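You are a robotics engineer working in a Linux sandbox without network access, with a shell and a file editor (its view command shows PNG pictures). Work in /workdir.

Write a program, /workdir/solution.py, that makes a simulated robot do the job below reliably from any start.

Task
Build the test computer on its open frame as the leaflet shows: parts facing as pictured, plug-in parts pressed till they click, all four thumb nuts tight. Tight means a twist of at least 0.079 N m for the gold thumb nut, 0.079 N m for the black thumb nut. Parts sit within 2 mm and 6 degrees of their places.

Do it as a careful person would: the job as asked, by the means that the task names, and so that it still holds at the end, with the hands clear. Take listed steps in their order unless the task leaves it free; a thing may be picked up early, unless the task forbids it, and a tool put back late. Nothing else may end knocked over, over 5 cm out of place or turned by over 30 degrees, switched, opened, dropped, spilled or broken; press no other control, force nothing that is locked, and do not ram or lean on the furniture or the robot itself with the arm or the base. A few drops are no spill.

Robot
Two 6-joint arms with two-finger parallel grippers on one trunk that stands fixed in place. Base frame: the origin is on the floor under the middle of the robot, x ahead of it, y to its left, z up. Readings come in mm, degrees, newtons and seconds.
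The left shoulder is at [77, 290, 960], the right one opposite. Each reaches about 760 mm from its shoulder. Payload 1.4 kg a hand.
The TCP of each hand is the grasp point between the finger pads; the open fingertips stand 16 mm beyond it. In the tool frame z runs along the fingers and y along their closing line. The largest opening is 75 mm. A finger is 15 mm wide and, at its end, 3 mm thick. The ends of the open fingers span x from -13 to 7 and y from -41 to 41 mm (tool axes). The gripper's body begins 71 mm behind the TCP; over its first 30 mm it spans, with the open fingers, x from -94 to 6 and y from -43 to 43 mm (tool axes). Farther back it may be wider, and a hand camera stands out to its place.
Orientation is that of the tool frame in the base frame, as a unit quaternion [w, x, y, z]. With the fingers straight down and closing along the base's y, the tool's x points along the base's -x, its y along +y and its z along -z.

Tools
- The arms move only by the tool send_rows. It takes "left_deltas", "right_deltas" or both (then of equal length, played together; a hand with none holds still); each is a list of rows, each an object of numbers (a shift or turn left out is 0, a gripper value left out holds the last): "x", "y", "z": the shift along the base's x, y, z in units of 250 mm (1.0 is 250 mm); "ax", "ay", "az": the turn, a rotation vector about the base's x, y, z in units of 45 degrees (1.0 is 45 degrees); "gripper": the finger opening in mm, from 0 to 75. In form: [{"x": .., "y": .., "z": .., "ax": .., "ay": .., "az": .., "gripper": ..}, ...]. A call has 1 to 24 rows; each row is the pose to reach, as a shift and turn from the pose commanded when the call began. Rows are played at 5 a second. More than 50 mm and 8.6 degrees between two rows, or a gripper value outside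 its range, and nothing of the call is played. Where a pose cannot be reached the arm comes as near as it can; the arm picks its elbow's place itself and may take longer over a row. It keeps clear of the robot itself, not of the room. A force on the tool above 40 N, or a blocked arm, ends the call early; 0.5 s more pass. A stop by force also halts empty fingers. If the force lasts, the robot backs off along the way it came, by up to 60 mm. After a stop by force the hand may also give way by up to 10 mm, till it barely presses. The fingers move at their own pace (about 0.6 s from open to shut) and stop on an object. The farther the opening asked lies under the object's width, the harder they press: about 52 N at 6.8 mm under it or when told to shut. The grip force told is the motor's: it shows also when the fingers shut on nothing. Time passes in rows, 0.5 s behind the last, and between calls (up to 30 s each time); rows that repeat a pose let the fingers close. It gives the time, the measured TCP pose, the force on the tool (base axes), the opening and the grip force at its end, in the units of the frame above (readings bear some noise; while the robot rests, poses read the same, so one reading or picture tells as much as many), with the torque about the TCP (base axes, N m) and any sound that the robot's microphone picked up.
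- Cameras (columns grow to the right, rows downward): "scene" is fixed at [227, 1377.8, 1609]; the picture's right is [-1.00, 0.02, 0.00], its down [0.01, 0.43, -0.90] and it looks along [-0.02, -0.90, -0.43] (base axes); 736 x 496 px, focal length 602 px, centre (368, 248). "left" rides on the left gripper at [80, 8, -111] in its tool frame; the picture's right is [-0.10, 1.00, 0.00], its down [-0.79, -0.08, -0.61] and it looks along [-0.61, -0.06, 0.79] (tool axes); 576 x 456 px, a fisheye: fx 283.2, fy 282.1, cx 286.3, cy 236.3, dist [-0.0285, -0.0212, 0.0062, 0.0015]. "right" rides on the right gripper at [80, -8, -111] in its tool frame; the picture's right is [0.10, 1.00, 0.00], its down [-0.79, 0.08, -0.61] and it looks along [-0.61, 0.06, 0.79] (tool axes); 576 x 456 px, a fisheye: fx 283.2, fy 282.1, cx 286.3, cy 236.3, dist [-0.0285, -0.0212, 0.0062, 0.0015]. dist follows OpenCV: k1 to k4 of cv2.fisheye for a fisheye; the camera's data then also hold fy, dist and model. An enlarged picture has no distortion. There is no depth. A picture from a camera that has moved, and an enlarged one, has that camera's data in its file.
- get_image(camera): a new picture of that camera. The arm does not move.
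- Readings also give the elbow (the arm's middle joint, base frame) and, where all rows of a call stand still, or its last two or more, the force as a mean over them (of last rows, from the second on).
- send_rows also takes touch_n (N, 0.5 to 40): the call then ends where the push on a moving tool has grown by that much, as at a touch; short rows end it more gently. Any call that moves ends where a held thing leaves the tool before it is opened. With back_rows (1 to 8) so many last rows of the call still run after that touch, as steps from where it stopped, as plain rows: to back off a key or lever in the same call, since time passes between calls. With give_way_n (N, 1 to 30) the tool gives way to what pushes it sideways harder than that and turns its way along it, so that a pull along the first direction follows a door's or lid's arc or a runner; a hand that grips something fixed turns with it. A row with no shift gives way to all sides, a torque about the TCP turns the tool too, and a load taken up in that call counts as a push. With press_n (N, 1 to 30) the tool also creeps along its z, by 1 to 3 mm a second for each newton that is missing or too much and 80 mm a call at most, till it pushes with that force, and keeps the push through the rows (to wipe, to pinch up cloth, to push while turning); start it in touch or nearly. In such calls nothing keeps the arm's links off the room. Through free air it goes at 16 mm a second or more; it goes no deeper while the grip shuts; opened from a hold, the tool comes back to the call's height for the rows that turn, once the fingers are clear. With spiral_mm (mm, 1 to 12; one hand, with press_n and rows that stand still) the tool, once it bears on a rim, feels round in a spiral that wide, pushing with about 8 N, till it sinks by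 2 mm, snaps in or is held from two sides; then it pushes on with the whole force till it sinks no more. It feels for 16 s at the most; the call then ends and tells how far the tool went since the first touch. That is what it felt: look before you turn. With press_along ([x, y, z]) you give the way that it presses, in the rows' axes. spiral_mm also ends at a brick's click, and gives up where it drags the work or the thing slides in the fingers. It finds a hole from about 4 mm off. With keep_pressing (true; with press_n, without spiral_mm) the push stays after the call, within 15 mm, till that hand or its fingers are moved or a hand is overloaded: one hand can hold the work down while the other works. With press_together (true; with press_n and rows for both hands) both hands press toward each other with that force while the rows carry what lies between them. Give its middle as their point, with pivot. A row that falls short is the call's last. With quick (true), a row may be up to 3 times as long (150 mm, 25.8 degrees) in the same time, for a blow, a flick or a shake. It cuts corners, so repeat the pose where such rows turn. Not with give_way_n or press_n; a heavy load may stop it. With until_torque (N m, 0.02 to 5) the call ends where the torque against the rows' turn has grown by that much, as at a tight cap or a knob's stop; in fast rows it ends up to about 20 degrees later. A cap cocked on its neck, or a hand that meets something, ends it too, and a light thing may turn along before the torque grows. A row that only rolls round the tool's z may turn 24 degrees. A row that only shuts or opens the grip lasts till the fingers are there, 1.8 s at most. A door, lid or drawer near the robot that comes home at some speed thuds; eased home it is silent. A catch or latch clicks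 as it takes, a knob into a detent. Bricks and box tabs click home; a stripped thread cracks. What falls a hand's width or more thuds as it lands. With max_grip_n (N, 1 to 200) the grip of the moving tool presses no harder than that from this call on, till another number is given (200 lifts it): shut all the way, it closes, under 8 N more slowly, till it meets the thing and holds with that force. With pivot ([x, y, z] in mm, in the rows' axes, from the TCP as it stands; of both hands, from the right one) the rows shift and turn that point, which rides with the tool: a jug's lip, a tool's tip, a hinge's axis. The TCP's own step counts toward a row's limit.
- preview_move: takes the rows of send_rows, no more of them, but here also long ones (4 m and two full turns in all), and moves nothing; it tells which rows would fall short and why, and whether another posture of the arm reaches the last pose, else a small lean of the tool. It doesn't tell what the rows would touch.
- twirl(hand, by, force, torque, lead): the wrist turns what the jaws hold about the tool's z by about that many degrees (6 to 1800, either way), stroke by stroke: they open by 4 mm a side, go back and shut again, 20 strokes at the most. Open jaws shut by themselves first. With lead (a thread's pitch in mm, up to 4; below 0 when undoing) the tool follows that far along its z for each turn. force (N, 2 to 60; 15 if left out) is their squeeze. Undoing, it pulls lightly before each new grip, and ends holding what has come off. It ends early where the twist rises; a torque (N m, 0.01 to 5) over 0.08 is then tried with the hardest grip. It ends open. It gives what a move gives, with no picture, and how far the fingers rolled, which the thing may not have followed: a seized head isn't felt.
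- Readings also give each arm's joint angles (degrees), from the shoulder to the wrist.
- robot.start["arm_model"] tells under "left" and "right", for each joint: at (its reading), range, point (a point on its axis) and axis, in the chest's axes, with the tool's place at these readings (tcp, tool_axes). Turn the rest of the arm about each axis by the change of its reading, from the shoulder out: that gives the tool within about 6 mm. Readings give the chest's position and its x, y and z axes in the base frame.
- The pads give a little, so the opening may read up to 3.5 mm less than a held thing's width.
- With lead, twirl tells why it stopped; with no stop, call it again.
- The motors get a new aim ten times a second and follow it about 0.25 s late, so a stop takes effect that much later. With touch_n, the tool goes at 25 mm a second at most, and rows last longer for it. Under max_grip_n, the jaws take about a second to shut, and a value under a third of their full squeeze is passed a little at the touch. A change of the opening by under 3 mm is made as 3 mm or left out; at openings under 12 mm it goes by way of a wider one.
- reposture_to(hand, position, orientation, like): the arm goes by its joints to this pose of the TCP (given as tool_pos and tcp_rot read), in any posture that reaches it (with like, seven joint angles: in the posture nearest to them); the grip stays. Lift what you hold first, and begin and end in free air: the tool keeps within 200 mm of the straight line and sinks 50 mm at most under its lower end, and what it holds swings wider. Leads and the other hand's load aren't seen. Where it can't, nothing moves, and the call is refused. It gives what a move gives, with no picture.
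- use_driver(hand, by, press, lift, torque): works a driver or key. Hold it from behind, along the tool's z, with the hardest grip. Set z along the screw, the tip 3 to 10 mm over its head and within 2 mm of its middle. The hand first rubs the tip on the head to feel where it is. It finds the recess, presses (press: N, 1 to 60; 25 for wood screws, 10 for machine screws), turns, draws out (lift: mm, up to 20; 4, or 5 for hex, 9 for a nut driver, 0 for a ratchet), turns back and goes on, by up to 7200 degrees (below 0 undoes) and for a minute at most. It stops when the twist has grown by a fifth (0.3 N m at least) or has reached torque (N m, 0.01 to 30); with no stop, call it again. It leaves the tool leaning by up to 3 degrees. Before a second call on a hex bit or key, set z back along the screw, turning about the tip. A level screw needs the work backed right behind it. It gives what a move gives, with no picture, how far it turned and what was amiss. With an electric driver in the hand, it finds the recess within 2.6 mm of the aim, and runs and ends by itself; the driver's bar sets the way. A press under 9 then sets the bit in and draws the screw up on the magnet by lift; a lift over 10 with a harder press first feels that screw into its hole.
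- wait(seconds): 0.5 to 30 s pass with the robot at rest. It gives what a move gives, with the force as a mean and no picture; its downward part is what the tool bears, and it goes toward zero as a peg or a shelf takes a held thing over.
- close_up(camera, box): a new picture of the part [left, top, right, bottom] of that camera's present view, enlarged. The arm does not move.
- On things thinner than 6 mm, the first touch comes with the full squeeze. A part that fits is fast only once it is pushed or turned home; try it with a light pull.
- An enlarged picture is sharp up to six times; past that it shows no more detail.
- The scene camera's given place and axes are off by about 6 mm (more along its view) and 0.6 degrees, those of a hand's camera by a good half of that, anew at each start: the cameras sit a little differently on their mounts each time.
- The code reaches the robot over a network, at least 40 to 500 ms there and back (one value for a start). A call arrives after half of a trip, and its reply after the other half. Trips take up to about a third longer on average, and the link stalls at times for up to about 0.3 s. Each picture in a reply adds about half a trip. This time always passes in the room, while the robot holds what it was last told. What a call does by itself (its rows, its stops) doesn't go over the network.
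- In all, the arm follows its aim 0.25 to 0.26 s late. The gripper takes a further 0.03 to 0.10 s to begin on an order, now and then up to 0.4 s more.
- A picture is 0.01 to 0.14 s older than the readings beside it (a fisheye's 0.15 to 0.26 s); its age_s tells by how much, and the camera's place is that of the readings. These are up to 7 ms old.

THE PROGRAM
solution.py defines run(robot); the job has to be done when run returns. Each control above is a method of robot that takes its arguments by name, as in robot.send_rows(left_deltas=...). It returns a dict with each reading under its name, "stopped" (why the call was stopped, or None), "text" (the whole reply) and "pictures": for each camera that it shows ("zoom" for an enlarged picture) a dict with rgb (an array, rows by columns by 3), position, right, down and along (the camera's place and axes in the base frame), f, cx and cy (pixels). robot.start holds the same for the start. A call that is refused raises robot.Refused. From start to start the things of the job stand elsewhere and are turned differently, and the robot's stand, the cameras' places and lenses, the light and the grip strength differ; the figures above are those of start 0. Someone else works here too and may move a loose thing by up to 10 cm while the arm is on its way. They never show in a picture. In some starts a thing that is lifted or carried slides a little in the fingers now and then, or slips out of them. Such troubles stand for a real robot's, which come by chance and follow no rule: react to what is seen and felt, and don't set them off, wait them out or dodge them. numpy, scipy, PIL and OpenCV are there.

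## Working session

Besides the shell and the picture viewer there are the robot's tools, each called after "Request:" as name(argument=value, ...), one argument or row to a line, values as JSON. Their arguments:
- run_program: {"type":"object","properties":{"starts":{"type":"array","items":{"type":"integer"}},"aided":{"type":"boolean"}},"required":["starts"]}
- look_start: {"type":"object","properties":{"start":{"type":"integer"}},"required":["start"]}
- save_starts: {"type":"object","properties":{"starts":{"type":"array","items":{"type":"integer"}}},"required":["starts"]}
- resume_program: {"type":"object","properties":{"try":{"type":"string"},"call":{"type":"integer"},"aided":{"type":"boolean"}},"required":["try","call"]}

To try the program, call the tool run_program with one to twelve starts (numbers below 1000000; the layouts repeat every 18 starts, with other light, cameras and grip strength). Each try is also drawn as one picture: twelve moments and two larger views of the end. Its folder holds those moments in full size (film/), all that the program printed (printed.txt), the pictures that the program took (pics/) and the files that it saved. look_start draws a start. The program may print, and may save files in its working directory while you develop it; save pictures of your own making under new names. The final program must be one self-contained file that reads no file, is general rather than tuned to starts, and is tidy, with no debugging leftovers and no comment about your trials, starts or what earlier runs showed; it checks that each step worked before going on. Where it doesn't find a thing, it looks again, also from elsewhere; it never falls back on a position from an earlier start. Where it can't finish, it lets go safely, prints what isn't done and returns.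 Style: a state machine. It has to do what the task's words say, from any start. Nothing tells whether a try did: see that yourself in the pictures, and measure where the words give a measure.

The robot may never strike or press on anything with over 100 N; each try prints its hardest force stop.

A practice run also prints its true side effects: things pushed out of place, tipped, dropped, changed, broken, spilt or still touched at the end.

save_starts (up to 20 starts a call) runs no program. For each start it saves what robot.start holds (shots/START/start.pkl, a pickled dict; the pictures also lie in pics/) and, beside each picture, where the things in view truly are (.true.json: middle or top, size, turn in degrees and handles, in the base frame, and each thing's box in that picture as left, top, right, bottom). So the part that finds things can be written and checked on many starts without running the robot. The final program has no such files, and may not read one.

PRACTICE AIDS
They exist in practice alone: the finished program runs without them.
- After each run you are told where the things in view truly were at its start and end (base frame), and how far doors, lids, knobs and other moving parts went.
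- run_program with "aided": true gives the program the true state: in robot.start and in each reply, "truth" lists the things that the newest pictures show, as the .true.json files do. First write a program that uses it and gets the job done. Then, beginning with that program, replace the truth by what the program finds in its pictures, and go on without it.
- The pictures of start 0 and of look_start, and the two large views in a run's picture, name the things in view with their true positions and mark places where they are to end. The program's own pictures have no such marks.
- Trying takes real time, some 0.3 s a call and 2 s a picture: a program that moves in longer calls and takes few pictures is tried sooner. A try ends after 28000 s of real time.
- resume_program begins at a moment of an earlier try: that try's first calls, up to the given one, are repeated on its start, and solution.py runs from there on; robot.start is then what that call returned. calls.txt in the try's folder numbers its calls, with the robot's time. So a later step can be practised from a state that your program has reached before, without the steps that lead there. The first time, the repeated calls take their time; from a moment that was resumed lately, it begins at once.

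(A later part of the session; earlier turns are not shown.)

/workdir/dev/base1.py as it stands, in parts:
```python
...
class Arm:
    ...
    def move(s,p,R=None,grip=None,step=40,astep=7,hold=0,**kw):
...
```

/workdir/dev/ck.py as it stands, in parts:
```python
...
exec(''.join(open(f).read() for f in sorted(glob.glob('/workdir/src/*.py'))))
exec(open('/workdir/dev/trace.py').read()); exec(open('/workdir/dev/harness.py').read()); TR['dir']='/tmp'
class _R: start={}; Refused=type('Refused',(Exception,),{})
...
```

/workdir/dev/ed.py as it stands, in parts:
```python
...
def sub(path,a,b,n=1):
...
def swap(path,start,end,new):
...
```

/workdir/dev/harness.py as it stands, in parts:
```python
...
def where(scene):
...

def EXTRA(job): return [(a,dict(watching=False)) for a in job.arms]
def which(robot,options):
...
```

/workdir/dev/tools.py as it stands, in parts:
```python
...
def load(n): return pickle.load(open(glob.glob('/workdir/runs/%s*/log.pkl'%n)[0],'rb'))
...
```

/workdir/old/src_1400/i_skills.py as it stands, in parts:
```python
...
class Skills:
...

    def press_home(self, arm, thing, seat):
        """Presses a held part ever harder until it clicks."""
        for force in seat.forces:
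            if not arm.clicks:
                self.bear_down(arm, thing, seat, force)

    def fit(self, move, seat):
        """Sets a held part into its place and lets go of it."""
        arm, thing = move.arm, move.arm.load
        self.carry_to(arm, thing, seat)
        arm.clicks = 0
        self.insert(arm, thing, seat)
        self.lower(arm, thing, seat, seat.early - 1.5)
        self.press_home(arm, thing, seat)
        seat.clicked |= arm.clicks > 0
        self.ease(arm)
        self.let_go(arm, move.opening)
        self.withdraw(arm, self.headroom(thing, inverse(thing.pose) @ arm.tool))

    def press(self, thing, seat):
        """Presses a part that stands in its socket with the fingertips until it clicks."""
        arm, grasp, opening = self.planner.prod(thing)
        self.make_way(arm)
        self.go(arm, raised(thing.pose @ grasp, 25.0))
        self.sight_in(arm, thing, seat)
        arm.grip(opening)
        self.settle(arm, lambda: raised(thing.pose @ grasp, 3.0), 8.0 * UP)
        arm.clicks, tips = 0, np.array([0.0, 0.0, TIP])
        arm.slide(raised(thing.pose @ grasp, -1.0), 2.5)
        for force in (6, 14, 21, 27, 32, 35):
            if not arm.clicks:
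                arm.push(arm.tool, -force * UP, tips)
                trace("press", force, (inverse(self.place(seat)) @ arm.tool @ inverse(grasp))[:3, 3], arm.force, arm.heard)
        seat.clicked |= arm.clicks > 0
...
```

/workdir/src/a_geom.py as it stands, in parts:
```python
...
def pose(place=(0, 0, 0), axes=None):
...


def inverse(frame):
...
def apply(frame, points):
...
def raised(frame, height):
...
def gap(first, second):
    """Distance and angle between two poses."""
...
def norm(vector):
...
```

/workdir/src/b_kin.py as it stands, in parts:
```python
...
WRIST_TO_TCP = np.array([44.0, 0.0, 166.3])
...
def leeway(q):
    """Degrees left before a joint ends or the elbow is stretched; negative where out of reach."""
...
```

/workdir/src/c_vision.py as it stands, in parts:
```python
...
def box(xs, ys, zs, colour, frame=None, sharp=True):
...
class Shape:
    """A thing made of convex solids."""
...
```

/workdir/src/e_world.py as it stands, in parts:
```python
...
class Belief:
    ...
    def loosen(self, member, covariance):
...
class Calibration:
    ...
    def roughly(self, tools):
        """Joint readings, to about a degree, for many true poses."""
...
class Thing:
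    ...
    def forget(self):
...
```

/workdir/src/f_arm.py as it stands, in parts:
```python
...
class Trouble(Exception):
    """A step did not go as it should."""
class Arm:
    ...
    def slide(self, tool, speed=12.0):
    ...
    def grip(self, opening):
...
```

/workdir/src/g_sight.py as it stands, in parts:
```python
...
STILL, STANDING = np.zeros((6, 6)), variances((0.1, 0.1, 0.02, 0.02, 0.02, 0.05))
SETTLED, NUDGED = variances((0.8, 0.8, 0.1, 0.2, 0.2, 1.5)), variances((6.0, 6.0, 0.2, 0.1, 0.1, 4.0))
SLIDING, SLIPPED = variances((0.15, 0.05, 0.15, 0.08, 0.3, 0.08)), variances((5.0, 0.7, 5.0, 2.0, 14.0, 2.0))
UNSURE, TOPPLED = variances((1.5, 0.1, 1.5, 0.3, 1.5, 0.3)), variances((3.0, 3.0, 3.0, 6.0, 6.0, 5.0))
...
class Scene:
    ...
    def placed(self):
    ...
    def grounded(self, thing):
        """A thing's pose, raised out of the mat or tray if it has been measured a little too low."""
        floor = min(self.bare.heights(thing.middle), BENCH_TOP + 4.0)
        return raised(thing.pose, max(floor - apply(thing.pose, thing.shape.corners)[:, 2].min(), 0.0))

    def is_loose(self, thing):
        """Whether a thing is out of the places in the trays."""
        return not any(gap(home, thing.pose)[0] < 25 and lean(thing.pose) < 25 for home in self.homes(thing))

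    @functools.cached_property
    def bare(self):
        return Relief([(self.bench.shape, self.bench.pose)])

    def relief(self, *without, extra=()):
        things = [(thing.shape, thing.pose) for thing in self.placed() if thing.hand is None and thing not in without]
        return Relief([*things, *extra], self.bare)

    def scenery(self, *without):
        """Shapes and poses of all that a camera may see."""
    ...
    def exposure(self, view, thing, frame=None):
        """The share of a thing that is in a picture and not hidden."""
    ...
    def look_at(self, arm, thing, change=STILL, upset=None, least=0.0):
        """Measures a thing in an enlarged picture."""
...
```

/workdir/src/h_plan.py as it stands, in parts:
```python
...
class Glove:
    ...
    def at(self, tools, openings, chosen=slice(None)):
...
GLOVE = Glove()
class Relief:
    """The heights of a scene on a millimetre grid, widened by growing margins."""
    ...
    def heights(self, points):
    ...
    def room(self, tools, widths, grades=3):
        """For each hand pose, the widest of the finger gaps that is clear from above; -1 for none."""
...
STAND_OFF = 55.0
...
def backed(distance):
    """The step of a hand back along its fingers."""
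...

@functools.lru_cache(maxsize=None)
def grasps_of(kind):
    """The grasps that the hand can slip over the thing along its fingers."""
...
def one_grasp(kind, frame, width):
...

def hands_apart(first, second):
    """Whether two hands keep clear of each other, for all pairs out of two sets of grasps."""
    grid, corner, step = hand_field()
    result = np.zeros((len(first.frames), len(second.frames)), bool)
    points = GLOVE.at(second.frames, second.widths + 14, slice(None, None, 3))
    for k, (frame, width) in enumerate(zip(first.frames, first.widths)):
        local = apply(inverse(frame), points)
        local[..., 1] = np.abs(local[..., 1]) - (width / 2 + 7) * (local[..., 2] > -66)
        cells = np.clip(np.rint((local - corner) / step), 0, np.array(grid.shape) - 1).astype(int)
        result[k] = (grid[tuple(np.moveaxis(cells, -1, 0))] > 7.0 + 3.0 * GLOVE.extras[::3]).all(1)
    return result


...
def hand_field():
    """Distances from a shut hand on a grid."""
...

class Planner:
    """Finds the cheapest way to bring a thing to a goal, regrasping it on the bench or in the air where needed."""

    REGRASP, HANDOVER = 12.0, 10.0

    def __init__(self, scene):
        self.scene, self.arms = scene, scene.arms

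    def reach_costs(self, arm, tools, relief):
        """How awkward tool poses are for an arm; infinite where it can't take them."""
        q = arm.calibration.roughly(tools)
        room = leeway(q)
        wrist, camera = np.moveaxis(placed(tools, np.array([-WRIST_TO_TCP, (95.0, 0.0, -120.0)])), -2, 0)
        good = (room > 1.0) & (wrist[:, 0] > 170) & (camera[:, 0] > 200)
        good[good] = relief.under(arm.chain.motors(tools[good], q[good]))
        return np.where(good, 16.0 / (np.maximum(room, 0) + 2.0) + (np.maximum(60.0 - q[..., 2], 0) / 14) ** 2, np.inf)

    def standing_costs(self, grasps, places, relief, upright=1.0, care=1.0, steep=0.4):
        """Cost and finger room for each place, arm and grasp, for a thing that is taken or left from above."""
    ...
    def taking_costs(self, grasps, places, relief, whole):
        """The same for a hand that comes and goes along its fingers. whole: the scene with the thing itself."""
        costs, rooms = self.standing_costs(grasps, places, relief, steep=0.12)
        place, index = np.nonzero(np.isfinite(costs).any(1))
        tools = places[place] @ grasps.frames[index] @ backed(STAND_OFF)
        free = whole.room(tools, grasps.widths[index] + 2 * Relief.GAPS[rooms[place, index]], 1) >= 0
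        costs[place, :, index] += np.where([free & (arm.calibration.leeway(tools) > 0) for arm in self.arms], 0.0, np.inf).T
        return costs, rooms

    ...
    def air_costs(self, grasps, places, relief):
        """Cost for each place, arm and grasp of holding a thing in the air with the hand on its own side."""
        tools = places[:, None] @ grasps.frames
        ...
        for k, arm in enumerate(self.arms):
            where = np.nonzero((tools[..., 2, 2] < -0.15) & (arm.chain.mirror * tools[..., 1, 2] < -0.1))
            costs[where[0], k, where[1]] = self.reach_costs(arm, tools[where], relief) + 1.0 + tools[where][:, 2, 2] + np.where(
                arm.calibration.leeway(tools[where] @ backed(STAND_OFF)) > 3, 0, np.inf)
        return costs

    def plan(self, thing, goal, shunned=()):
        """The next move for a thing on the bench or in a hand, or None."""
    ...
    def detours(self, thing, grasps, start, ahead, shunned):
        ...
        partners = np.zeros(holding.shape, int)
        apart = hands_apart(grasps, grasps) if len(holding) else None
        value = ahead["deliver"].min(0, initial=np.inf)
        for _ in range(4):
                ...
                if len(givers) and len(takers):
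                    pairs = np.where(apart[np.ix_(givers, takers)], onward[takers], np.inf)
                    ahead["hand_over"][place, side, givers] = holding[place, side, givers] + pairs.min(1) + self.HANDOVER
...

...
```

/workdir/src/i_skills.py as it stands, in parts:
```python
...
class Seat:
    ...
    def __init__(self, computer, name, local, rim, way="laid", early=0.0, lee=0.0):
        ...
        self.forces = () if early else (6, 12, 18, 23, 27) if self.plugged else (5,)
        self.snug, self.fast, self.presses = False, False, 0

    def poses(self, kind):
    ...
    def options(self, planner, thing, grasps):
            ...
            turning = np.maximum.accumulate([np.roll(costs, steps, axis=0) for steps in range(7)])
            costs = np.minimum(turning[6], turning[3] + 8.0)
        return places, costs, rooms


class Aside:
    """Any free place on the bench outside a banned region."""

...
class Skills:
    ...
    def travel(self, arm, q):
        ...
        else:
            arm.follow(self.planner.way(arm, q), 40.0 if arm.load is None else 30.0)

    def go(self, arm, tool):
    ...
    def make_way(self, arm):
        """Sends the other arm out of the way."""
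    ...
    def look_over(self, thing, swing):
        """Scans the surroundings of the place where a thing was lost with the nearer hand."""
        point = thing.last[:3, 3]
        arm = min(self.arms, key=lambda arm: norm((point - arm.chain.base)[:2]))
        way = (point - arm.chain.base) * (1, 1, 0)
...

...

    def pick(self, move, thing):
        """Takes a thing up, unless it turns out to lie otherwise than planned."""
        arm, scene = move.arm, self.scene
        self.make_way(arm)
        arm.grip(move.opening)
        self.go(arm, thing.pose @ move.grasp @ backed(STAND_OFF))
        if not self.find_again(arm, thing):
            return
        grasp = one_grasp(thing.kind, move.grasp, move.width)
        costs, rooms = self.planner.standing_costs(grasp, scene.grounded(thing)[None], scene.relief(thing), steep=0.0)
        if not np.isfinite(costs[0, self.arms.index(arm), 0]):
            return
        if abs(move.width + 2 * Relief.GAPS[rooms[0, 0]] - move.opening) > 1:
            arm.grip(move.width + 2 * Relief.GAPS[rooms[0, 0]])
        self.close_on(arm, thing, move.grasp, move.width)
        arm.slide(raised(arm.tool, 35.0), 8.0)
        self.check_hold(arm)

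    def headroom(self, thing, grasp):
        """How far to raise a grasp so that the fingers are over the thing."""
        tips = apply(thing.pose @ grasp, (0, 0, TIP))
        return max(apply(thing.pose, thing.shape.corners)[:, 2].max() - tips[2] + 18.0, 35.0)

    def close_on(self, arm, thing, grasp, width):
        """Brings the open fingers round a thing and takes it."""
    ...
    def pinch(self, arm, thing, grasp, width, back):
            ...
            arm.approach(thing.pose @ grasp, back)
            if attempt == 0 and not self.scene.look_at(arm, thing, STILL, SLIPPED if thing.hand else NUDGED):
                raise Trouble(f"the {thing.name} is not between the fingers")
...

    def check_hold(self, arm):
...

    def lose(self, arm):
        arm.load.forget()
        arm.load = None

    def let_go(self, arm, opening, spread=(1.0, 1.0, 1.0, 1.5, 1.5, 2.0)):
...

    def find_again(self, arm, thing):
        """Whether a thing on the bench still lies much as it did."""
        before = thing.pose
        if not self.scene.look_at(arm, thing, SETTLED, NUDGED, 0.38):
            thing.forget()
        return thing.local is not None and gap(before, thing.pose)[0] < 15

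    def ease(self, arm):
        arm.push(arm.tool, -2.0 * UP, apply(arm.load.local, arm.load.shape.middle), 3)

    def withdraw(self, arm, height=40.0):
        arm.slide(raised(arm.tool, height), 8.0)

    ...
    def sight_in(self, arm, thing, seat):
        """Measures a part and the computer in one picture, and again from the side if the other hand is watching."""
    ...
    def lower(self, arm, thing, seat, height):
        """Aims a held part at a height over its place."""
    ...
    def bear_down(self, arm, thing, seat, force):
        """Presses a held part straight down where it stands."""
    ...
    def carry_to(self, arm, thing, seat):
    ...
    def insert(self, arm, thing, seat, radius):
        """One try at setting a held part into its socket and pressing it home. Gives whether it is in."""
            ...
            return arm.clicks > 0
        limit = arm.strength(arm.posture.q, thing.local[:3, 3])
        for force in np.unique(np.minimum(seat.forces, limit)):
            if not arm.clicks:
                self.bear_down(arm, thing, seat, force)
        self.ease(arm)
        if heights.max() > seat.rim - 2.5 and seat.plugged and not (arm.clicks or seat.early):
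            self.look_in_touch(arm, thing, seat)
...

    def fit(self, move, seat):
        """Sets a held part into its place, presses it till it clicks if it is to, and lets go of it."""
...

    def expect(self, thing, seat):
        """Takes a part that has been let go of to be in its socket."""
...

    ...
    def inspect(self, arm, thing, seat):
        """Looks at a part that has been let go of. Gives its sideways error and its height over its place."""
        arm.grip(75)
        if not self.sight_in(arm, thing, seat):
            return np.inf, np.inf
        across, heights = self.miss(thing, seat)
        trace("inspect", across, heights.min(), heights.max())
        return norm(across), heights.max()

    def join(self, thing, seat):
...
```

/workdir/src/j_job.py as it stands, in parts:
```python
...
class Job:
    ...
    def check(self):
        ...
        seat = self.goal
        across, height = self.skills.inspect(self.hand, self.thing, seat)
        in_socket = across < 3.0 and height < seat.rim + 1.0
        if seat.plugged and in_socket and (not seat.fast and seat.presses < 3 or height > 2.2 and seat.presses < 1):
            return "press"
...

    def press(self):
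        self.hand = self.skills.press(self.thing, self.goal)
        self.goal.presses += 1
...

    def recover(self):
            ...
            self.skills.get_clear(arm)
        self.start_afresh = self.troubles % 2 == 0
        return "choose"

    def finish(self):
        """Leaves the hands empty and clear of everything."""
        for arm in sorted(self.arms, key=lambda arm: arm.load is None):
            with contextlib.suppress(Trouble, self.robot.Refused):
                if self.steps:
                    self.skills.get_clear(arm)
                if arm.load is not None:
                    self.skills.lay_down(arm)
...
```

```bash
cd /workdir; cat > /tmp/e3.py <<'EOF'
exec(open('/workdir/dev/ed.py').read())
G='/workdir/src/g_sight.py'; H='/workdir/src/h_plan.py'; I='/workdir/src/i_skills.py'; J='/workdir/src/j_job.py'
# 2 body
sub(G,'''        return Relief([(self.bench.shape, self.bench.pose)])
''','''        shoulders = Shape([box((100, 166), (-495, 495), (840, 895), None)])
        return Relief([(self.bench.shape, self.bench.pose), (shoulders, pose())])
''')
sub(H,'''        wrist, camera = np.moveaxis(placed(tools, np.array([-WRIST_TO_TCP, (95.0, 0.0, -120.0)])), -2, 0)
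        good = (room > 1.0) & (wrist[:, 0] > 170) & (camera[:, 0] > 200)
''','''        good = (room > 1.0) & off_trunk(tools)
''')
sub(H,'''class Planner:
''','''def off_trunk(tools):
    """Whether the wrist and the camera keep away from the robot's body."""
    return (placed(tools, np.array([-WRIST_TO_TCP, (95.0, 0.0, -120.0)]))[..., 0] > (170, 200)).all(-1)


class Planner:
''')
sub(H,'''        free = whole.room(tools, grasps.widths[index] + 2 * Relief.GAPS[rooms[place, index]], 1) >= 0
''','''        free = (whole.room(tools, grasps.widths[index] + 2 * Relief.GAPS[rooms[place, index]], 1) >= 0) & off_trunk(tools)
''')
sub(H,'''            costs[where[0], k, where[1]] = self.reach_costs(arm, tools[where], relief) + 1.0 + tools[where][:, 2, 2] + np.where(
                arm.calibration.leeway(tools[where] @ backed(STAND_OFF)) > 3, 0, np.inf)
''','''            back = tools[where] @ backed(STAND_OFF)
            costs[where[0], k, where[1]] = np.where((arm.calibration.leeway(back) > 3) & off_trunk(back),
                                                    self.reach_costs(arm, tools[where], relief) + 1.0 + back[:, 2, 2], np.inf)
''')
# 3 handover
swap(H,"def hands_apart(","@functools.lru_cache(maxsize=None)\ndef hand_field",'''@functools.lru_cache(maxsize=4)
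def crowding(grasps):
    """For all pairs of grasps, a cost for the two hands' closeness; infinite where they would meet."""
    grid, corner, step = hand_field()
    result, extras = np.zeros((len(grasps.frames),) * 2), GLOVE.extras[::3]
    points = GLOVE.at(grasps.frames, grasps.widths + 14, slice(None, None, 3))
    for k, (frame, width) in enumerate(zip(grasps.frames, grasps.widths)):
        local = apply(inverse(frame), points)
        local[..., 1] = np.abs(local[..., 1]) - (width / 2 + 7) * (local[..., 2] > -66)
        cells = np.clip(np.rint((local - corner) / step), 0, np.array(grid.shape) - 1).astype(int)
        spare = grid[tuple(np.moveaxis(cells, -1, 0))] - 7.0 - 3.0 * extras
        result[k] = np.where(spare.min(1) > 0, np.maximum(16.0 - spare[:, extras == 3].min(1), 0) / 5, np.inf)
    return result + result.T


''')
sub(H,"@functools.lru_cache(maxsize=4)\ndef crowding","def crowding")
sub(H,"        apart = hands_apart(grasps, grasps) if len(holding) else None\n","        crowded = crowding(grasps) if len(holding) else None\n")
sub(H,"pairs = np.where(apart[np.ix_(givers, takers)], onward[takers], np.inf)","pairs = crowded[np.ix_(givers, takers)] + onward[takers]")
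# 1 strength
sub(I,'''        self.snug, self.fast, self.presses = False, False, 0
''','''        self.snug, self.fast, self.presses, self.hardest = False, False, 0, 0.0
''')
sub(I,'''            costs = np.minimum(turning[6], turning[3] + 8.0)
''','''            costs = np.minimum(turning[6], turning[3] + 8.0)
        for place, side, index in np.argwhere(np.isfinite(costs) & (len(self.forces) > 1)):
            arm, frame = planner.arms[side], grasps.frames[index]
            strength = arm.strength(arm.calibration.roughly(places[place] @ frame), inverse(frame)[:3, 3])
            costs[place, side, index] += max(max(self.forces) - strength, 0.0) * (0.05 * min(self.rim, 10.0) + self.presses)
''')
swap(I,"    def pick(self, move, thing):","    def headroom(",'''    def pick(self, move, thing):
        if self.take(move, thing):
            move.arm.slide(raised(move.arm.tool, 35.0), 8.0)
            self.check_hold(move.arm)

    def take(self, move, thing):
        """Takes hold of a thing, unless it turns out to lie otherwise than planned. Gives whether it did."""
        arm, scene = move.arm, self.scene
        self.make_way(arm)
        arm.grip(move.opening)
        self.go(arm, thing.pose @ move.grasp @ backed(STAND_OFF))
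        if not self.find_again(arm, thing):
            return False
        grasp = one_grasp(thing.kind, move.grasp, move.width)
        costs, rooms = self.planner.standing_costs(grasp, scene.grounded(thing)[None], scene.relief(thing), steep=0.0)
        if not np.isfinite(costs[0, self.arms.index(arm), 0]):
            return False
        if abs(move.width + 2 * Relief.GAPS[rooms[0, 0]] - move.opening) > 1:
            arm.grip(move.width + 2 * Relief.GAPS[rooms[0, 0]])
        self.close_on(arm, thing, move.grasp, move.width)
        return True

''')
sub(I,'''        limit = arm.strength(arm.posture.q, thing.local[:3, 3])
        for force in np.unique(np.minimum(seat.forces, limit)):
            if not arm.clicks:
                self.bear_down(arm, thing, seat, force)
        self.ease(arm)
        if heights.max()''','''        self.press_home(arm, thing, seat)
        if heights.max()''')
swap(I,"    def fit(self, move, seat):","    def expect(",'''    def press_home(self, arm, thing, seat):
        """Presses a held part ever harder, until it clicks or the arm has no more to give."""
        seat.hardest = arm.strength(arm.posture.q, thing.local[:3, 3])
        for force in np.unique(np.minimum(seat.forces, seat.hardest)):
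            if not arm.clicks:
                self.bear_down(arm, thing, seat, force)
        self.ease(arm)

    def fit(self, move, seat):
        """Sets a held part into its place, presses it till it clicks if it is to, and lets go of it."""
        arm, thing = move.arm, move.arm.load
        self.carry_to(arm, thing, seat)
        arm.clicks = 0
        if not any(self.insert(arm, thing, seat, radius) for radius in (1.5, 2.0, 2.0, 2.5, 3.0)):
            raise Trouble(f"the {thing.name} does not go into its place")
        self.leave(move, seat)

    def refit(self, move, thing, seat):
        """Takes a new hold of a part that stands high in its socket, and presses it again."""
        if self.take(move, thing):
            move.arm.clicks = 0
            self.lower(move.arm, thing, seat, -1.5)
            self.press_home(move.arm, thing, seat)
            self.leave(move, seat)

    def leave(self, move, seat):
        arm, thing = move.arm, move.arm.load
        seat.fast = seat.plugged and arm.clicks > 0
        self.let_go(arm, move.opening)
        self.expect(thing, seat)
        self.withdraw(arm, self.headroom(thing, inverse(thing.pose) @ arm.tool))

''')
sub(I,'''        """Looks at a part that has been let go of. Gives its sideways error and its height over its place."""
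        arm.grip(75)
        if not self.sight_in(arm, thing, seat):
            return np.inf, np.inf
''','''        """Looks at a part that has been let go of. Gives its sideways error and its least and greatest height over its place."""
        arm.grip(75)
        if not self.sight_in(arm, thing, seat):
            return np.inf, np.inf, np.inf
''')
sub(I,"        return norm(across), heights.max()\n","        return norm(across), *heights\n")
sub(J,'''        across, height = self.skills.inspect(self.hand, self.thing, seat)
        in_socket = across < 3.0 and height < seat.rim + 1.0
''','''        across, low, height = self.skills.inspect(self.hand, self.thing, seat)
        in_socket = across < 3.0 and height < seat.rim + 1.0
        if in_socket and len(seat.forces) > 1 and not (seat.fast or seat.presses) and low > 4.0 and seat.hardest < max(seat.forces):
            return "refit"
''')
sub(J,'''    def press(self):
''','''    def refit(self):
        self.goal.presses += 1
        self.move = self.planner.plan(self.thing, self.goal)
        if self.move is not None:
            self.hand = self.move.arm
            self.skills.refit(self.move, self.thing, self.goal)
        return "check" if self.thing.local is not None else "choose"

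    def press(self):
''')
# 4 hidden, 5 stale
swap(I,"    def find_again(self, arm, thing):","    def ease(",'''    def find_again(self, arm, thing):
        """Whether a thing on the bench still lies much as it did, as far as the camera can tell."""
        before, wobbly = thing.pose, self.scene.is_loose(thing) and (thing.shape.radius > 25 or thing.last is not None)
        if not (self.scene.look_at(arm, thing, SETTLED, NUDGED + TOPPLED * wobbly, 0.38) or self.hidden(arm, thing)):
            thing.forget()
        return thing.local is not None and gap(before, thing.pose)[0] < 15

    def hidden(self, arm, thing):
        arm.lens.eye = arm.eye
        return self.scene.exposure(arm.lens, thing) < 0.35

''')
sub(I,"            if attempt == 0 and not self.scene.look_at(arm, thing, STILL, SLIPPED if thing.hand else NUDGED):","            if attempt == 0 and not (self.scene.look_at(arm, thing, STILL, SLIPPED if thing.hand else NUDGED) or self.hidden(arm, thing)):")
sub(G,'''    @functools.cached_property
    def bare(self):''','''    def distrust(self, point):
        """Has the things near a mishap measured anew when they next come into view."""
        for thing in self.placed():
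            if thing.hand is None and thing is not self.computer and norm((thing.middle - point)[:2]) < thing.shape.radius + 70:
                self.belief.loosen(thing, SETTLED)
                thing.seen = False

    @functools.cached_property
    def bare(self):''')
sub(I,'''    def lose(self, arm):
        arm.load.forget()
''','''    def lose(self, arm):
        self.scene.distrust(arm.load.middle)
        arm.load.forget()
''')
sub(I,'''        """Scans the surroundings of the place where a thing was lost with the nearer hand."""
        point = thing.last[:3, 3]
''','''        """Scans the surroundings of a thing, or of the place where it was lost, with the nearer hand."""
        point = thing.last[:3, 3] if thing.local is None else thing.middle
''')
sub(J,'''        self.start_afresh = self.troubles % 2 == 0
        return "choose"
''','''        self.start_afresh = self.troubles % 2 == 0
        lying = self.thing is not None and self.thing.local is not None and self.thing.hand is None
        return "review" if lying and self.failed in ("pick", "drag", "shove", "tip_up") else "choose"

    def review(self):
        """Looks what a mishap has done to a thing and its neighbours."""
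        self.scene.distrust(self.thing.middle)
        self.skills.look_over(self.thing, (0, 40, -40)[self.troubles % 3])
        return "choose"
''')
# 6 slow carry
sub(I,"40.0 if arm.load is None else 30.0)","40.0 if arm.load is None else 30.0 if arm.load.shape.radius > 20 else 16.0)")
sub('/workdir/dev/harness.py',"def EXTRA(job): return [(a,dict(watching=False)) for a in job.arms]","def EXTRA(job): return [(a,dict(watching=False)) for a in job.arms]+[(s,dict(hardest=0.)) for s in job.steps]")
EOF
python3 /tmp/e3.py; cat src/h_slide.py; cat dev/sim.py; cat dev/go.py
```

```text
# ------------------------------------------------- things that no grasp fits

class Chart:
    """The cheapest ways along which a thing can slide from where it lies."""

    STEP = 5

    def __init__(self, thing, relief, arms):
        hull = ConvexHull((apply(thing.pose, thing.shape.corners) - thing.middle)[:, :2])
        inner, outer = -hull.equations[:, 2].max(), np.linalg.norm(hull.points, axis=1).max()
        floor = max(relief.heights(thing.middle[:2] + 0.8 * hull.points[hull.vertices]).min() - BENCH_TOP, 0.0)
        tall, low, edge = (relief.spaces(*limits)[::self.STEP, ::self.STEP]
                           for limits in ((-np.inf, floor + 6.0), (-np.inf, floor + 2.0), (-1.0, np.inf)))
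        self.points = np.moveaxis(np.indices(tall.shape), 0, -1) * self.STEP + Relief.CORNER
        reach = np.min([np.linalg.norm(self.points - arm.chain.base[:2], axis=-1) for arm in arms], axis=0)
        danger = sum(weight * np.maximum(need - space, 0) for weight, need, space in (
            (0.6, outer + 6, tall), (6.0, inner + 2, tall), (0.2, outer + 4, low), (3.0, inner + 2, low),
            (0.5, 45, edge), (8.0, 18, edge), (0.03, reach, 520)))
        index, links = np.arange(tall.size).reshape(tall.shape), []
        for step in itertools.product(range(-2, 3), repeat=2):
            if math.gcd(*step) == 1:
                here, there = index[2:-2, 2:-2].ravel(), np.roll(index, step, (0, 1))[2:-2, 2:-2].ravel()
                worse = np.maximum(danger.flat[there] - danger.flat[here], 0)
                links.append((self.STEP * norm(step) * (1 + 0.05 * danger.flat[there]) + 4.0 * worse, here, there))
        weights, *ends = map(np.concatenate, zip(*links))
        graph = coo_matrix((weights, ends), (tall.size,) * 2)
        self.costs, self.before = dijkstra(graph, indices=self.cell(thing.middle), return_predecessors=True)

    def cell(self, point):
        cells = np.rint((point[..., :2] - Relief.CORNER) / self.STEP).astype(int)
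        return np.ravel_multi_index(tuple(np.moveaxis(cells, -1, 0)), self.points.shape[:2], mode="clip")

    def legs(self, goal):
        """Ends of straight first legs of the way to a point."""
        cells = [self.cell(goal)]
        while self.before[cells[-1]] >= 0:
            cells.append(self.before[cells[-1]])
        way = np.vstack([self.points.reshape(-1, 2)[cells[:0:-1]], goal[:2]])
        straight = [k for k in range(1, len(way)) if norm(way[k] - way[0]) < 130
                    and np.abs((way[:k] - way[0]) @ unit(way[k] - way[0])[::-1].dot(np.diag((1, -1)))).max() < 5.0]
        return [way[k] for k in sorted({math.ceil(share * max(straight, default=0)) for share in (1.0, 0.6, 0.3)})]


def tipping_path(flip):
    """Tool poses and forces that roll the flat fan up over a tray's edge, which is the y axis, with x into the tray."""
    contact, tools, forces = np.array([-80.0, 0.0, 11.0]), [], []
    for angle in range(0, 91, 10):
        axes = hand_axes(180, np.interp(angle, (0, 90), (-20, 0))) @ rz(flip)
        tools.append(pose(ry(angle) @ contact - axes @ rz(-flip) @ (2.8 if flip else 6.6, 0, TIP), axes))
        forces.append(-6.0 * unit(ry(angle) @ contact))
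    return np.array(tools), np.array(forces)


@functools.lru_cache(maxsize=None)
def pointings():
    """Poses of a shut hand whose lowest point is the origin, each with its roll."""
    result = []
    for yaw, pitch, roll in itertools.product(range(-90, 91, 15), (0, 15, 30, 45, 55, 64), (0, 60, -60, 90, -90, 115, -115)):
        axes = hand_axes(yaw, pitch) @ rz(roll)
        tips = SHUT_TIPS @ axes.T
        result.append((pose(-tips[tips[:, 2] < tips[:, 2].min() + 0.3].mean(0), axes), roll))
    return result


class Coaxer:
    """Plans to slide a thing with the fingertips until it can be grasped, or, for the flat fan, tipped up."""

    def __init__(self, planner):
        self.planner, self.scene, self.arms = planner, planner.scene, planner.arms

    def plan(self, thing):
        if not self.scene.is_loose(thing):
            return None
        relief = self.scene.relief(thing)
        if np.ptp(apply(thing.pose, thing.shape.corners)[:, 2]) > 35:
            return self.shove(thing, relief)
        chart = Chart(thing, relief, self.arms)
        if (thing.pose @ grasps_of(thing.kind).frames)[:, 2, 2].min() < -0.12:
            goal = self.handy_place(thing, relief, chart)
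            return None if goal is None else self.stroke(thing, relief, chart, goal, 0.0)
        tipping = self.tipping(thing, relief, chart)
        if tipping is None:
            return None
        goal = apply(tipping.place, (-48, 0, 0))
        askew = wrap(heading(tipping.place) - math.degrees(math.atan2(thing.pose[1, 1], thing.pose[0, 1])), 90)
        depth, along, _ = apply(inverse(tipping.place), thing.middle)
        if -64 < depth < -36 and abs(along) < 9 and abs(askew) < 16:
            return tipping
        return self.stroke(thing, relief, chart, goal, askew)

    def handy_place(self, thing, relief, chart):
        """The point nearest along the chart where the thing is easy to grasp, unless it is so where it lies."""
        points, grasps = chart.points[::3, ::3].reshape(-1, 2), grasps_of(thing.kind)
        points = points[np.argsort(chart.costs[chart.cell(points)])][6:1500]
        here = self.scene.grounded(thing)
        lying = settled(thing.kind, here, apply(here, thing.shape.corners)[:, 2].min())
        for part in [thing.middle[None, :2], *np.array_split(points, 30)]:
            places = np.array([shifted(lying if len(part) > 1 else here, np.r_[point - thing.middle[:2], 0]) for point in part])
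            costs = (self.planner.taking_costs(grasps, places, relief, relief)[0] + grasps.costs).min((1, 2))
            if costs.min() < (9.0 if len(part) > 1 else 7.0):
                return part[np.argmin(costs + chart.costs[chart.cell(part)] / 25)] if len(part) > 1 else None

    def tipping(self, thing, relief, chart):
        """The move that tips the flat fan up at the best place along the trays' edges."""
        walls = []
        for tray, frame in trays():
            corners = apply(self.scene.bench.pose @ frame, tray.solids[0].corners[4:])
            for first, last in zip(corners, np.roll(corners, -1, 0)):
                along = unit(last - first)
                axes = np.c_[np.cross(UP, along), -along, UP]
                walls += [pose(first + along * length, axes) for length in np.arange(25, norm(last - first) - 25, 4)]
        walls = np.array(walls)
        lying, standing, near = (relief.heights(placed(walls, sheet(oblong(xs, (-half, half), 0), 2.0))).max(1) - BENCH_TOP
                                 for xs, half in (((-92, -3), 44), ((2, 17), 44), ((2, 25), 54)))
        middles = placed(walls, np.array([[-48.0, 0, 0]]))[:, 0]
        aside = np.abs(np.einsum("ki,ki->k", thing.middle - middles, walls[:, :3, 1]))
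        extra = chart.costs[chart.cell(middles)] / 40 + 3.0 * (near > 5) + np.minimum(aside, 12) / 8
        good = (lying < 1) & (standing < 5) & (relief.heights(middles) > BENCH_TOP - 1)
        walls, extra, moves = walls[good], extra[good], []
        for flip, opening in ((0, 40.0), (90, 0.0), (-90, 0.0)):
            tools = tipping_path(flip)[0][::3]
            path = Grasps([shifted(tools[0], (-25, 0, 0)), *tools], [opening] * 5, np.zeros(5))
            costs = self.planner.standing_costs(path, walls, relief)[0].max(2) + extra[:, None] + abs(flip) / 30
            if np.isfinite(costs).any():
                k, side = np.unravel_index(costs.argmin(), costs.shape)
                moves.append(Move("tip_up", self.arms[side], flip, 0.0, walls[k], opening, costs.min()))
        return min(moves, key=lambda move: move.cost, default=None)

    def touches(self, thing, way):
        """Ways to set the fingertips on a thing's top, in its own frame."""
        offsets = [-5.0 * way] if thing.shape.radius < 20 else [0 * way, *(26.0 * rz(angle)[:, 0] for angle in range(0, 360, 45))]
        touches = []
        for offset in offsets:
            above = thing.middle + offset + 150.0 * UP
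            drop = cast([(thing.shape, thing.pose)], above, -UP[None])[0][0]
            for pointing, roll in pointings() if np.isfinite(drop) else ():
                frame = inverse(thing.pose) @ shifted(pointing, above - drop * UP)
                paired = thing.name == "fan" and not offset.any() and not roll
                touches.append((frame, 54.0 * paired, 0.02 * norm(offset) + 0.05 * abs(np.cross(offset, way)[2])))
        return Grasps(*zip(*touches))

    def stroke(self, thing, relief, chart, goal, askew):
        """The best straight slide along the way to a goal, which with two fingertips also turns the thing."""
        whole, moves = self.scene.relief(), []
        for end in chart.legs(goal):
            shift = np.r_[end - thing.middle[:2], 0.0]
            touches = self.touches(thing, unit(shift))
            start = self.planner.standing_costs(touches, raised(thing.pose, 3.5)[None], whole)[0][0] + touches.costs
            for paired in (False, True):
                chosen = np.isfinite(start).any(0) & ((touches.widths > 0) == paired)
                angle = paired * np.clip(askew, -15 - 0.5 * norm(shift), 15 + 0.5 * norm(shift))
                places = np.array([shifted(turned_about(thing.pose, thing.middle, rz(share * angle)), share * shift)
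                                   for share in (0.25, 0.5, 0.75, 1.0)])
                some = touches.some(chosen)
                costs = start[:, chosen] + self.planner.standing_costs(some, places, relief)[0].max(0)
                if np.isfinite(costs).any():
                    side, k = np.unravel_index(costs.argmin(), costs.shape)
                    cost = costs.min() - 12.0 * math.log(norm(shift) + 5) - 0.2 * abs(angle) - paired
                    moves.append(Move("drag", self.arms[side], some.frames[k], 0.0, places[-1], some.widths[k], cost, shift))
        return min(moves, key=lambda move: move.cost, default=None)

    def walls(self, thing):
        """Points on a thing's steep sides that a fingertip can come down to, each with a way to push there."""
        own, span = Relief([(thing.shape, thing.pose)], self.scene.bare), np.arange(-thing.shape.radius - 10, thing.shape.radius)
        for angle, aside in itertools.product(range(0, 360, 20), span[::9]):
            way = rz(angle)[:, 0]
            line = thing.middle + aside * np.cross(UP, way) + np.outer(span, way)
            heights = own.heights(line)
            steep = heights[3:] - heights[:-3] > 14
            for k in np.flatnonzero(steep[:-1] & ~steep[1:]):
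                for height in {heights[k + 3] - 9.0, np.clip(BENCH_TOP + 22.0, heights[k] + 5.0, heights[k + 3] - 9.0)}:
                    start = np.r_[line[k, :2], height] - 9.0 * way
                    (far,), _, (normal,), _ = cast([(thing.shape, thing.pose)], start, way[None])
                    if far < 20 and normal @ way < -0.75:
                        yield start, start + far * way, way

    def unease(self, thing, places, relief):
        """How hard a thing is to grasp at some places, going by its best few grasps with and without its neighbours."""
        grasps, result = grasps_of(thing.kind), 0.0
        for share, ground in ((1.0, relief), (0.4, self.scene.bare)):
            costs = (self.planner.taking_costs(grasps, places, ground, ground)[0] + grasps.costs).reshape(len(places), -1)
            result += share * np.minimum(np.sort(costs)[:, :3], 16.0).mean(1)
        return result

    def shove(self, thing, relief):
        """The sideways push after which a tall thing is likely to be easiest to grasp."""
        planner, step, pushes = self.planner, 13.0, []
        snags = relief.maps[1].take(relief.cells(apply(thing.pose, thing.kind.skin))) - apply(thing.pose, thing.kind.skin)[:, 2]
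        for start, contact, way in self.walls(thing):
            places = towed(thing, contact, 6 * step * way)
            points = placed(places, thing.kind.skin)
            snag = (relief.maps[1].take(relief.cells(points)) - points[..., 2] - np.maximum(snags, 1.0)).max(1)
            free = (snag < 6.0) & (relief.heights(points).min(1) > BENCH_TOP - 1) & [gap(thing.pose, place)[1] < 55 for place in places]
            places = places[:np.argmin([*free, False])]
            if len(places) >= 2:
                costs = np.convolve(np.r_[22.4, self.unease(thing, places, relief), 22.4], (0.3, 0.5, 0.2), "valid")
                middles = placed(places, thing.shape.middle[None])[:, 0, :2]
                reach = np.min([np.linalg.norm(middles - arm.chain.base[:2], axis=1) for arm in self.arms], axis=0)
                costs += 0.02 * np.abs(reach - 450) + 0.1 * np.maximum(reach - 640, 0)
                costs += np.maximum.accumulate(np.maximum(snag[:len(places)], 0)) + 0.03 * (contact[2] - BENCH_TOP)
                k = costs.argmin()
                pushes.append((costs[k], start, contact - start + (k + 1) * step * way, places[k]))
        whole, moves = self.scene.relief(), []
        hands = Grasps([frame for frame, _ in pointings()], np.zeros(len(pointings())), np.zeros(len(pointings())))
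        for cost, start, shift, place in sorted(pushes, key=lambda push: push[0]):
            costs = np.maximum(*(planner.standing_costs(hands, pose(point)[None], ground)[0][0]
                                 for point, ground in ((start, whole), (start + shift, relief))))
            side, k = np.unravel_index(costs.argmin(), costs.shape)
            if np.isfinite(costs.min()):
                grasp = inverse(thing.pose) @ shifted(hands.frames[k], start)
                moves.append(Move("shove", self.arms[side], grasp, 0.0, place, 0.0, cost + 0.5 * costs.min(), shift))
            if len(moves) == 12:
                break
        return min(moves, key=lambda move: move.cost, default=None)
"""ideal execution of the whole plan in a true layout: sim.py N.. """
exec(open('/workdir/lib.py').read())
import json,sys
TR['quiet']=True
NAMES={'bare mainboard':'mainboard','black thumb nut':'black nut','gold thumb nut':'gold nut','chipset heat sink':'heat sink','contact frame':'contact frame','cooler fan':'fan','open test frame':'frame','start button module':'button','tower cooler':'cooler'}
MORE={4:[('gold nut',621,83)],6:[('gold nut',627,28),('gold nut',635,197)],8:[('gold nut',748,117),('black nut',735,46)]}
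def truth(s):
    seen={}
    for c in ('scene','left','right'):
        for t in json.load(open(f'/workdir/shots/{s}/pics/000_{c}.true.json'))['things']: seen[(t['name'],tuple(t['centre']))]=t
    return list(seen.values())
class R0:
    Refused=type('Refused',(Exception,),{})
def world(s):
    R=R0(); R.start=pickle.load(open(f'/workdir/shots/{s}/start.pkl','rb')); job=Job(R); S=job.scene; T=truth(s)
    B=[t for t in T if 'mainboard' in t['name']][0]['centre']; Z=np.zeros((6,6))
    S.bench.put(pose((B[0],B[1],740)),Z)
    for th,(n,st,_) in zip(S.things,STORED): th.put(S.bench.pose@st,Z)
    for t in T:
        n=NAMES.get(t['name'])
        if n in(None,'mainboard'): continue
        th=[x for x in S.named(n) if x.local is None or 'nut' not in n]
        if not th: continue
        th=th[0]; A=rz(t['yaw']+90)@ry(-t['tilt']); mid=(-16,0,53) if n=='cooler' else th.shape.middle
        P=pose(np.array(t['centre'])-A@mid,A)
        if n=='frame' or 'nut' in n or n=='heat sink': P[2,3]=740 if t['centre'][2]-t['size'][2]/2<742 else 744
        th.put(P,Z)
    for n,x,y in MORE.get(s,()):
        th=[x for x in S.named(n) if x.local is None]
        if th: th[0].put(pose((x,y,740)),Z)
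    k=0
    for th in S.things:
        if th.local is None: print('  (missing',th.name,')'); th.put(pose((B[0]-150+40*k,B[1]+135,740))@th.kind.rests[0],Z); k+=1
    for a in S.arms: a.oriented=True; a.goal=a.resting.copy(); a.posture.q=a.resting.copy(); a.opening=75.
    job.state='choose'; job.lookouts=99
    return job
def at(arm,tool): arm.goal=within_range(arm.calibration.exact(tool)); arm.posture.q=arm.goal.copy()
def desc(arm,tool):
    q=arm.calibration.exact(tool); return '%s%.0f/%.0f'%(arm.side[0],(180-lean(tool))*(-1 if tool[2,0]>0.02 else 1),q[2])
def play(job,verbose=True,only=None):
    S=job.scene; K=job.skills; Z=np.zeros((6,6)); out=[]; n=0
    def goto(arm,tool,opening=None):
        o=S.arms[arm is S.arms[0]]
        if opening is not None: arm.opening=opening
        if o.load is None: o.goal=o.resting.copy(); o.posture.q=o.resting.copy()
        K.planner.way(arm,within_range(arm.calibration.exact(tool))); at(arm,tool)
    while job.steps and n<400:
        st,m,th=job.state,job.move,job.thing; n+=1
        try:
            if st in('choose','arrange','coax'):
                t=time.time(); job.state=getattr(job,st)(); t=time.time()-t
                if t>8: out.append('[%s %.0fs]'%(st,t))
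                continue
            job.state='choose'
            if st=='pick':
                goto(m.arm,th.pose@m.grasp@backed(55),m.opening); out.append('\n  %s(%.0f): pick w%.0f %s'%(th.name,m.cost,m.width,desc(m.arm,th.pose@m.grasp)))
                at(m.arm,raised(th.pose@m.grasp,35)); th.put(inverse(m.grasp),Z,m.arm); th.width=m.arm.opening=m.width; m.arm.load=th
            elif st=='put_down' or st=='deliver' and isinstance(job.goal,Aside):
                goto(m.arm,raised(m.place,22)@m.grasp); out.append('down@%d,%d l%.0f %s'%(*m.place[:2,3],lean(m.place),desc(m.arm,m.place@m.grasp))); th.put(settled(th.kind,m.place,apply(m.place,th.shape.corners)[:,2].min()),Z); m.arm.load=None; at(m.arm,m.place@m.grasp@backed(55))
            elif st=='hand_over':
                g=th.hand; goto(g,m.place@inverse(th.local)); out.append('over %s -> w%.0f %s'%(desc(g,m.place@inverse(th.local)),m.width,desc(m.arm,m.place@m.grasp)))
                goto(m.arm,m.place@m.grasp@pose((0,0,-55)),m.opening); at(m.arm,m.place@m.grasp); g.load=None; th.put(inverse(m.grasp),Z,m.arm); m.arm.load=th; th.width=m.arm.opening=m.width
                at(g,g.tool@pose((0,0,-55))); K.planner.way(g,g.resting); g.goal=g.resting.copy(); g.posture.q=g.resting.copy()
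            elif st=='deliver':
                seat=job.goal; seat.local=inverse(S.computer.pose)@m.place; goto(m.arm,raised(m.place,seat.rim+16)@m.grasp); out.append('SEAT %s gap%.0f'%(desc(m.arm,m.place@m.grasp),(m.opening-m.width)/2))
                if seat.plugged: out.append('%.0fN'%m.arm.strength(m.arm.calibration.exact(m.place@m.grasp),inverse(m.grasp)[:3,3]))
                if False:
                    o=K.other(m.arm); p=K.planner.vantage(o,th)
                    if p is None: out.append('NOWIT')
                    else: E=o.chain.tool(p[-1])@o.calibration.mount; o.lens.eye=E; out.append('wit%.1f/%.1f'%(abs(E[:3,2]@m.arm.tool[:3,1]),S.exposure(o.lens,th)))
                th.put(m.place,Z); m.arm.load=None; at(m.arm,raised(m.place@m.grasp,50))
                if seat.screwed: _,e,a=max((K.strokes(x,th,seat) for x in S.arms),key=lambda o:o[0]); out.append('stroke%d tilt%.0f'%(a,180-lean(e)))
                elif seat.plugged:
                    try: a,g,o=K.planner.prod(th,0); out.append('prod '+desc(a,th.pose@g)+'o%d=%.0fN'%(o,a.strength(a.calibration.exact(th.pose@g),(0,0,TIP))))
                    except Trouble: out.append('NOPROD')
                K.join(th,seat); job.steps.pop(0); job.coaxings=0
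            elif st=='draw': S.computer.put(m.place,Z); out.append('draw%d'%norm(m.shift))
            elif st=='drag':
                goto(m.arm,raised(th.pose@m.grasp,30),m.opening); out.append('\n  drag %s %s o%d %s'%(th.name,m.shift[:2].round(),m.opening,desc(m.arm,th.pose@m.grasp))); th.put(m.place,Z); at(m.arm,raised(m.place@m.grasp,45))
            elif st=='shove':
                goto(m.arm,raised(th.pose@m.grasp,40),0.); out.append('\n  shove %s at %s by %s turn %.0f %s c%.0f'%(th.name,apply(m.grasp,(0,0,TIP)).round(),m.shift[:2].round(),turn_of(m.place@inverse(th.pose))[2],desc(m.arm,th.pose@m.grasp),m.cost)); at(m.arm,raised(shifted(th.pose@m.grasp,m.shift),60)); th.put(m.place,Z)
            elif st=='tip_up':
                tools=m.place@tipping_path(m.grasp)[0]; out.append('tip@%d,%d h%d flip%d %s'%(*(m.place-S.bench.pose)[:2,3],heading(m.place),m.grasp,desc(m.arm,tools[0]))); goto(m.arm,raised(tools[0],40),m.opening)
                th.put(m.place@pose((8.5,0,40),rz(0 if th.pose[2,0]>0 else 180)),Z); at(m.arm,raised(tools[-1],45))
            else: raise Trouble('state '+st)
        except Trouble as e:
            out.append('\n  !!! %s %s: %s'%(st,job.thing and job.thing.name,e)); job.state='choose'; job.coaxings=0
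            if job.pulls: job.pulls=0; continue
            seat=job.steps.pop(0)
            for a in S.arms:
                a.load=None; a.goal=a.resting.copy(); a.posture.q=a.resting.copy()
            if job.thing in S.things: K.join(job.thing,seat)
    return ' '.join(out)
if __name__=='__main__':
    for s in map(int,sys.argv[1:]):
        t=time.time(); job=world(s); txt=play(job); open('/tmp/sim%d.txt'%s,'w').write('L%d %.0fs frame@%s\n%s\n'%(s,time.time()-t,job.scene.computer.pose[:2,3].round(),txt))
OPT={}
import re
def start_number():
    m=re.search(r'start(\d+)',os.getcwd()); print('cwd',os.getcwd()); return int(m.group(1)) if m else -1
DROPS={}; RNG=np.random.default_rng(5); JOB=[None]
_carry=Skills.carry_to
def _carry_to(K,arm,thing,seat):
    if thing.name not in DROPS: return _carry(K,arm,thing,seat)
    if DROPS[thing.name]>0:
        DROPS[thing.name]-=1; K.make_way(arm)
        q=within_range(arm.calibration.exact(K.place(seat)@pose((0,0,seat.rim+16))@inverse(thing.local)))
        rows=arm.timed(arm.commands(K.planner.way(arm,q)),30.); k=RNG.integers(1,max(2,int(.6*len(rows))))
        arm.play(rows[:k]); p=thing.middle
        arm.play(rows[k:k+2]+rows[k+1:k+2],min(75.,arm.opening+14)); arm.goal=arm.posture.q.copy()
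        raise Trouble('DROP %s at %s'%(thing.name,p.round()))
    if not OPT.get('only') or thing.name=='mainboard': return _carry(K,arm,thing,seat)
    job=JOB[0]; print('RECOVERED',thing.name); job.steps[:]=[s for s in job.steps if s.name!=thing.name]
    job.troubles,job.searches,job.coaxings,job.shunned=-1,0,0,[]
    K.lay_down(arm); raise Trouble('next')
Skills.carry_to=_carry_to
ALL={'mainboard':1,'gold nut':2,'processor':2,'contact frame':2,'heat sink':2,'black nut':1,'power module':1,'memory':2,'cooler':1,'fan':1,'button':1,'drive':2,'card':2}
def run(robot):
    start_number()
    if 'at' in OPT:
        robot,job=restore(robot,*(which(robot,OPT['at']) if isinstance(OPT['at'],list) else OPT['at'])); fresh(job)
        if 'state' in OPT: job.state=OPT['state']
        if 'prep' in OPT: OPT['prep'](job)
    else:
        robot=Proxy(robot); job=Job(robot)
    JOB[0]=job
    if 'per' in OPT:
        job.advance(); OPT.update(OPT['per'](job.scene.bench.pose[:2,3],job.scene.computer))
    DROPS.update(OPT.get('drops',{}))
    drive(robot,job,until=OPT.get('until'),stop_on_trouble=OPT.get('stop',False),skip=OPT.get('skip',()),patience=OPT.get('patience',99),cap=OPT.get('cap',5400))
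```

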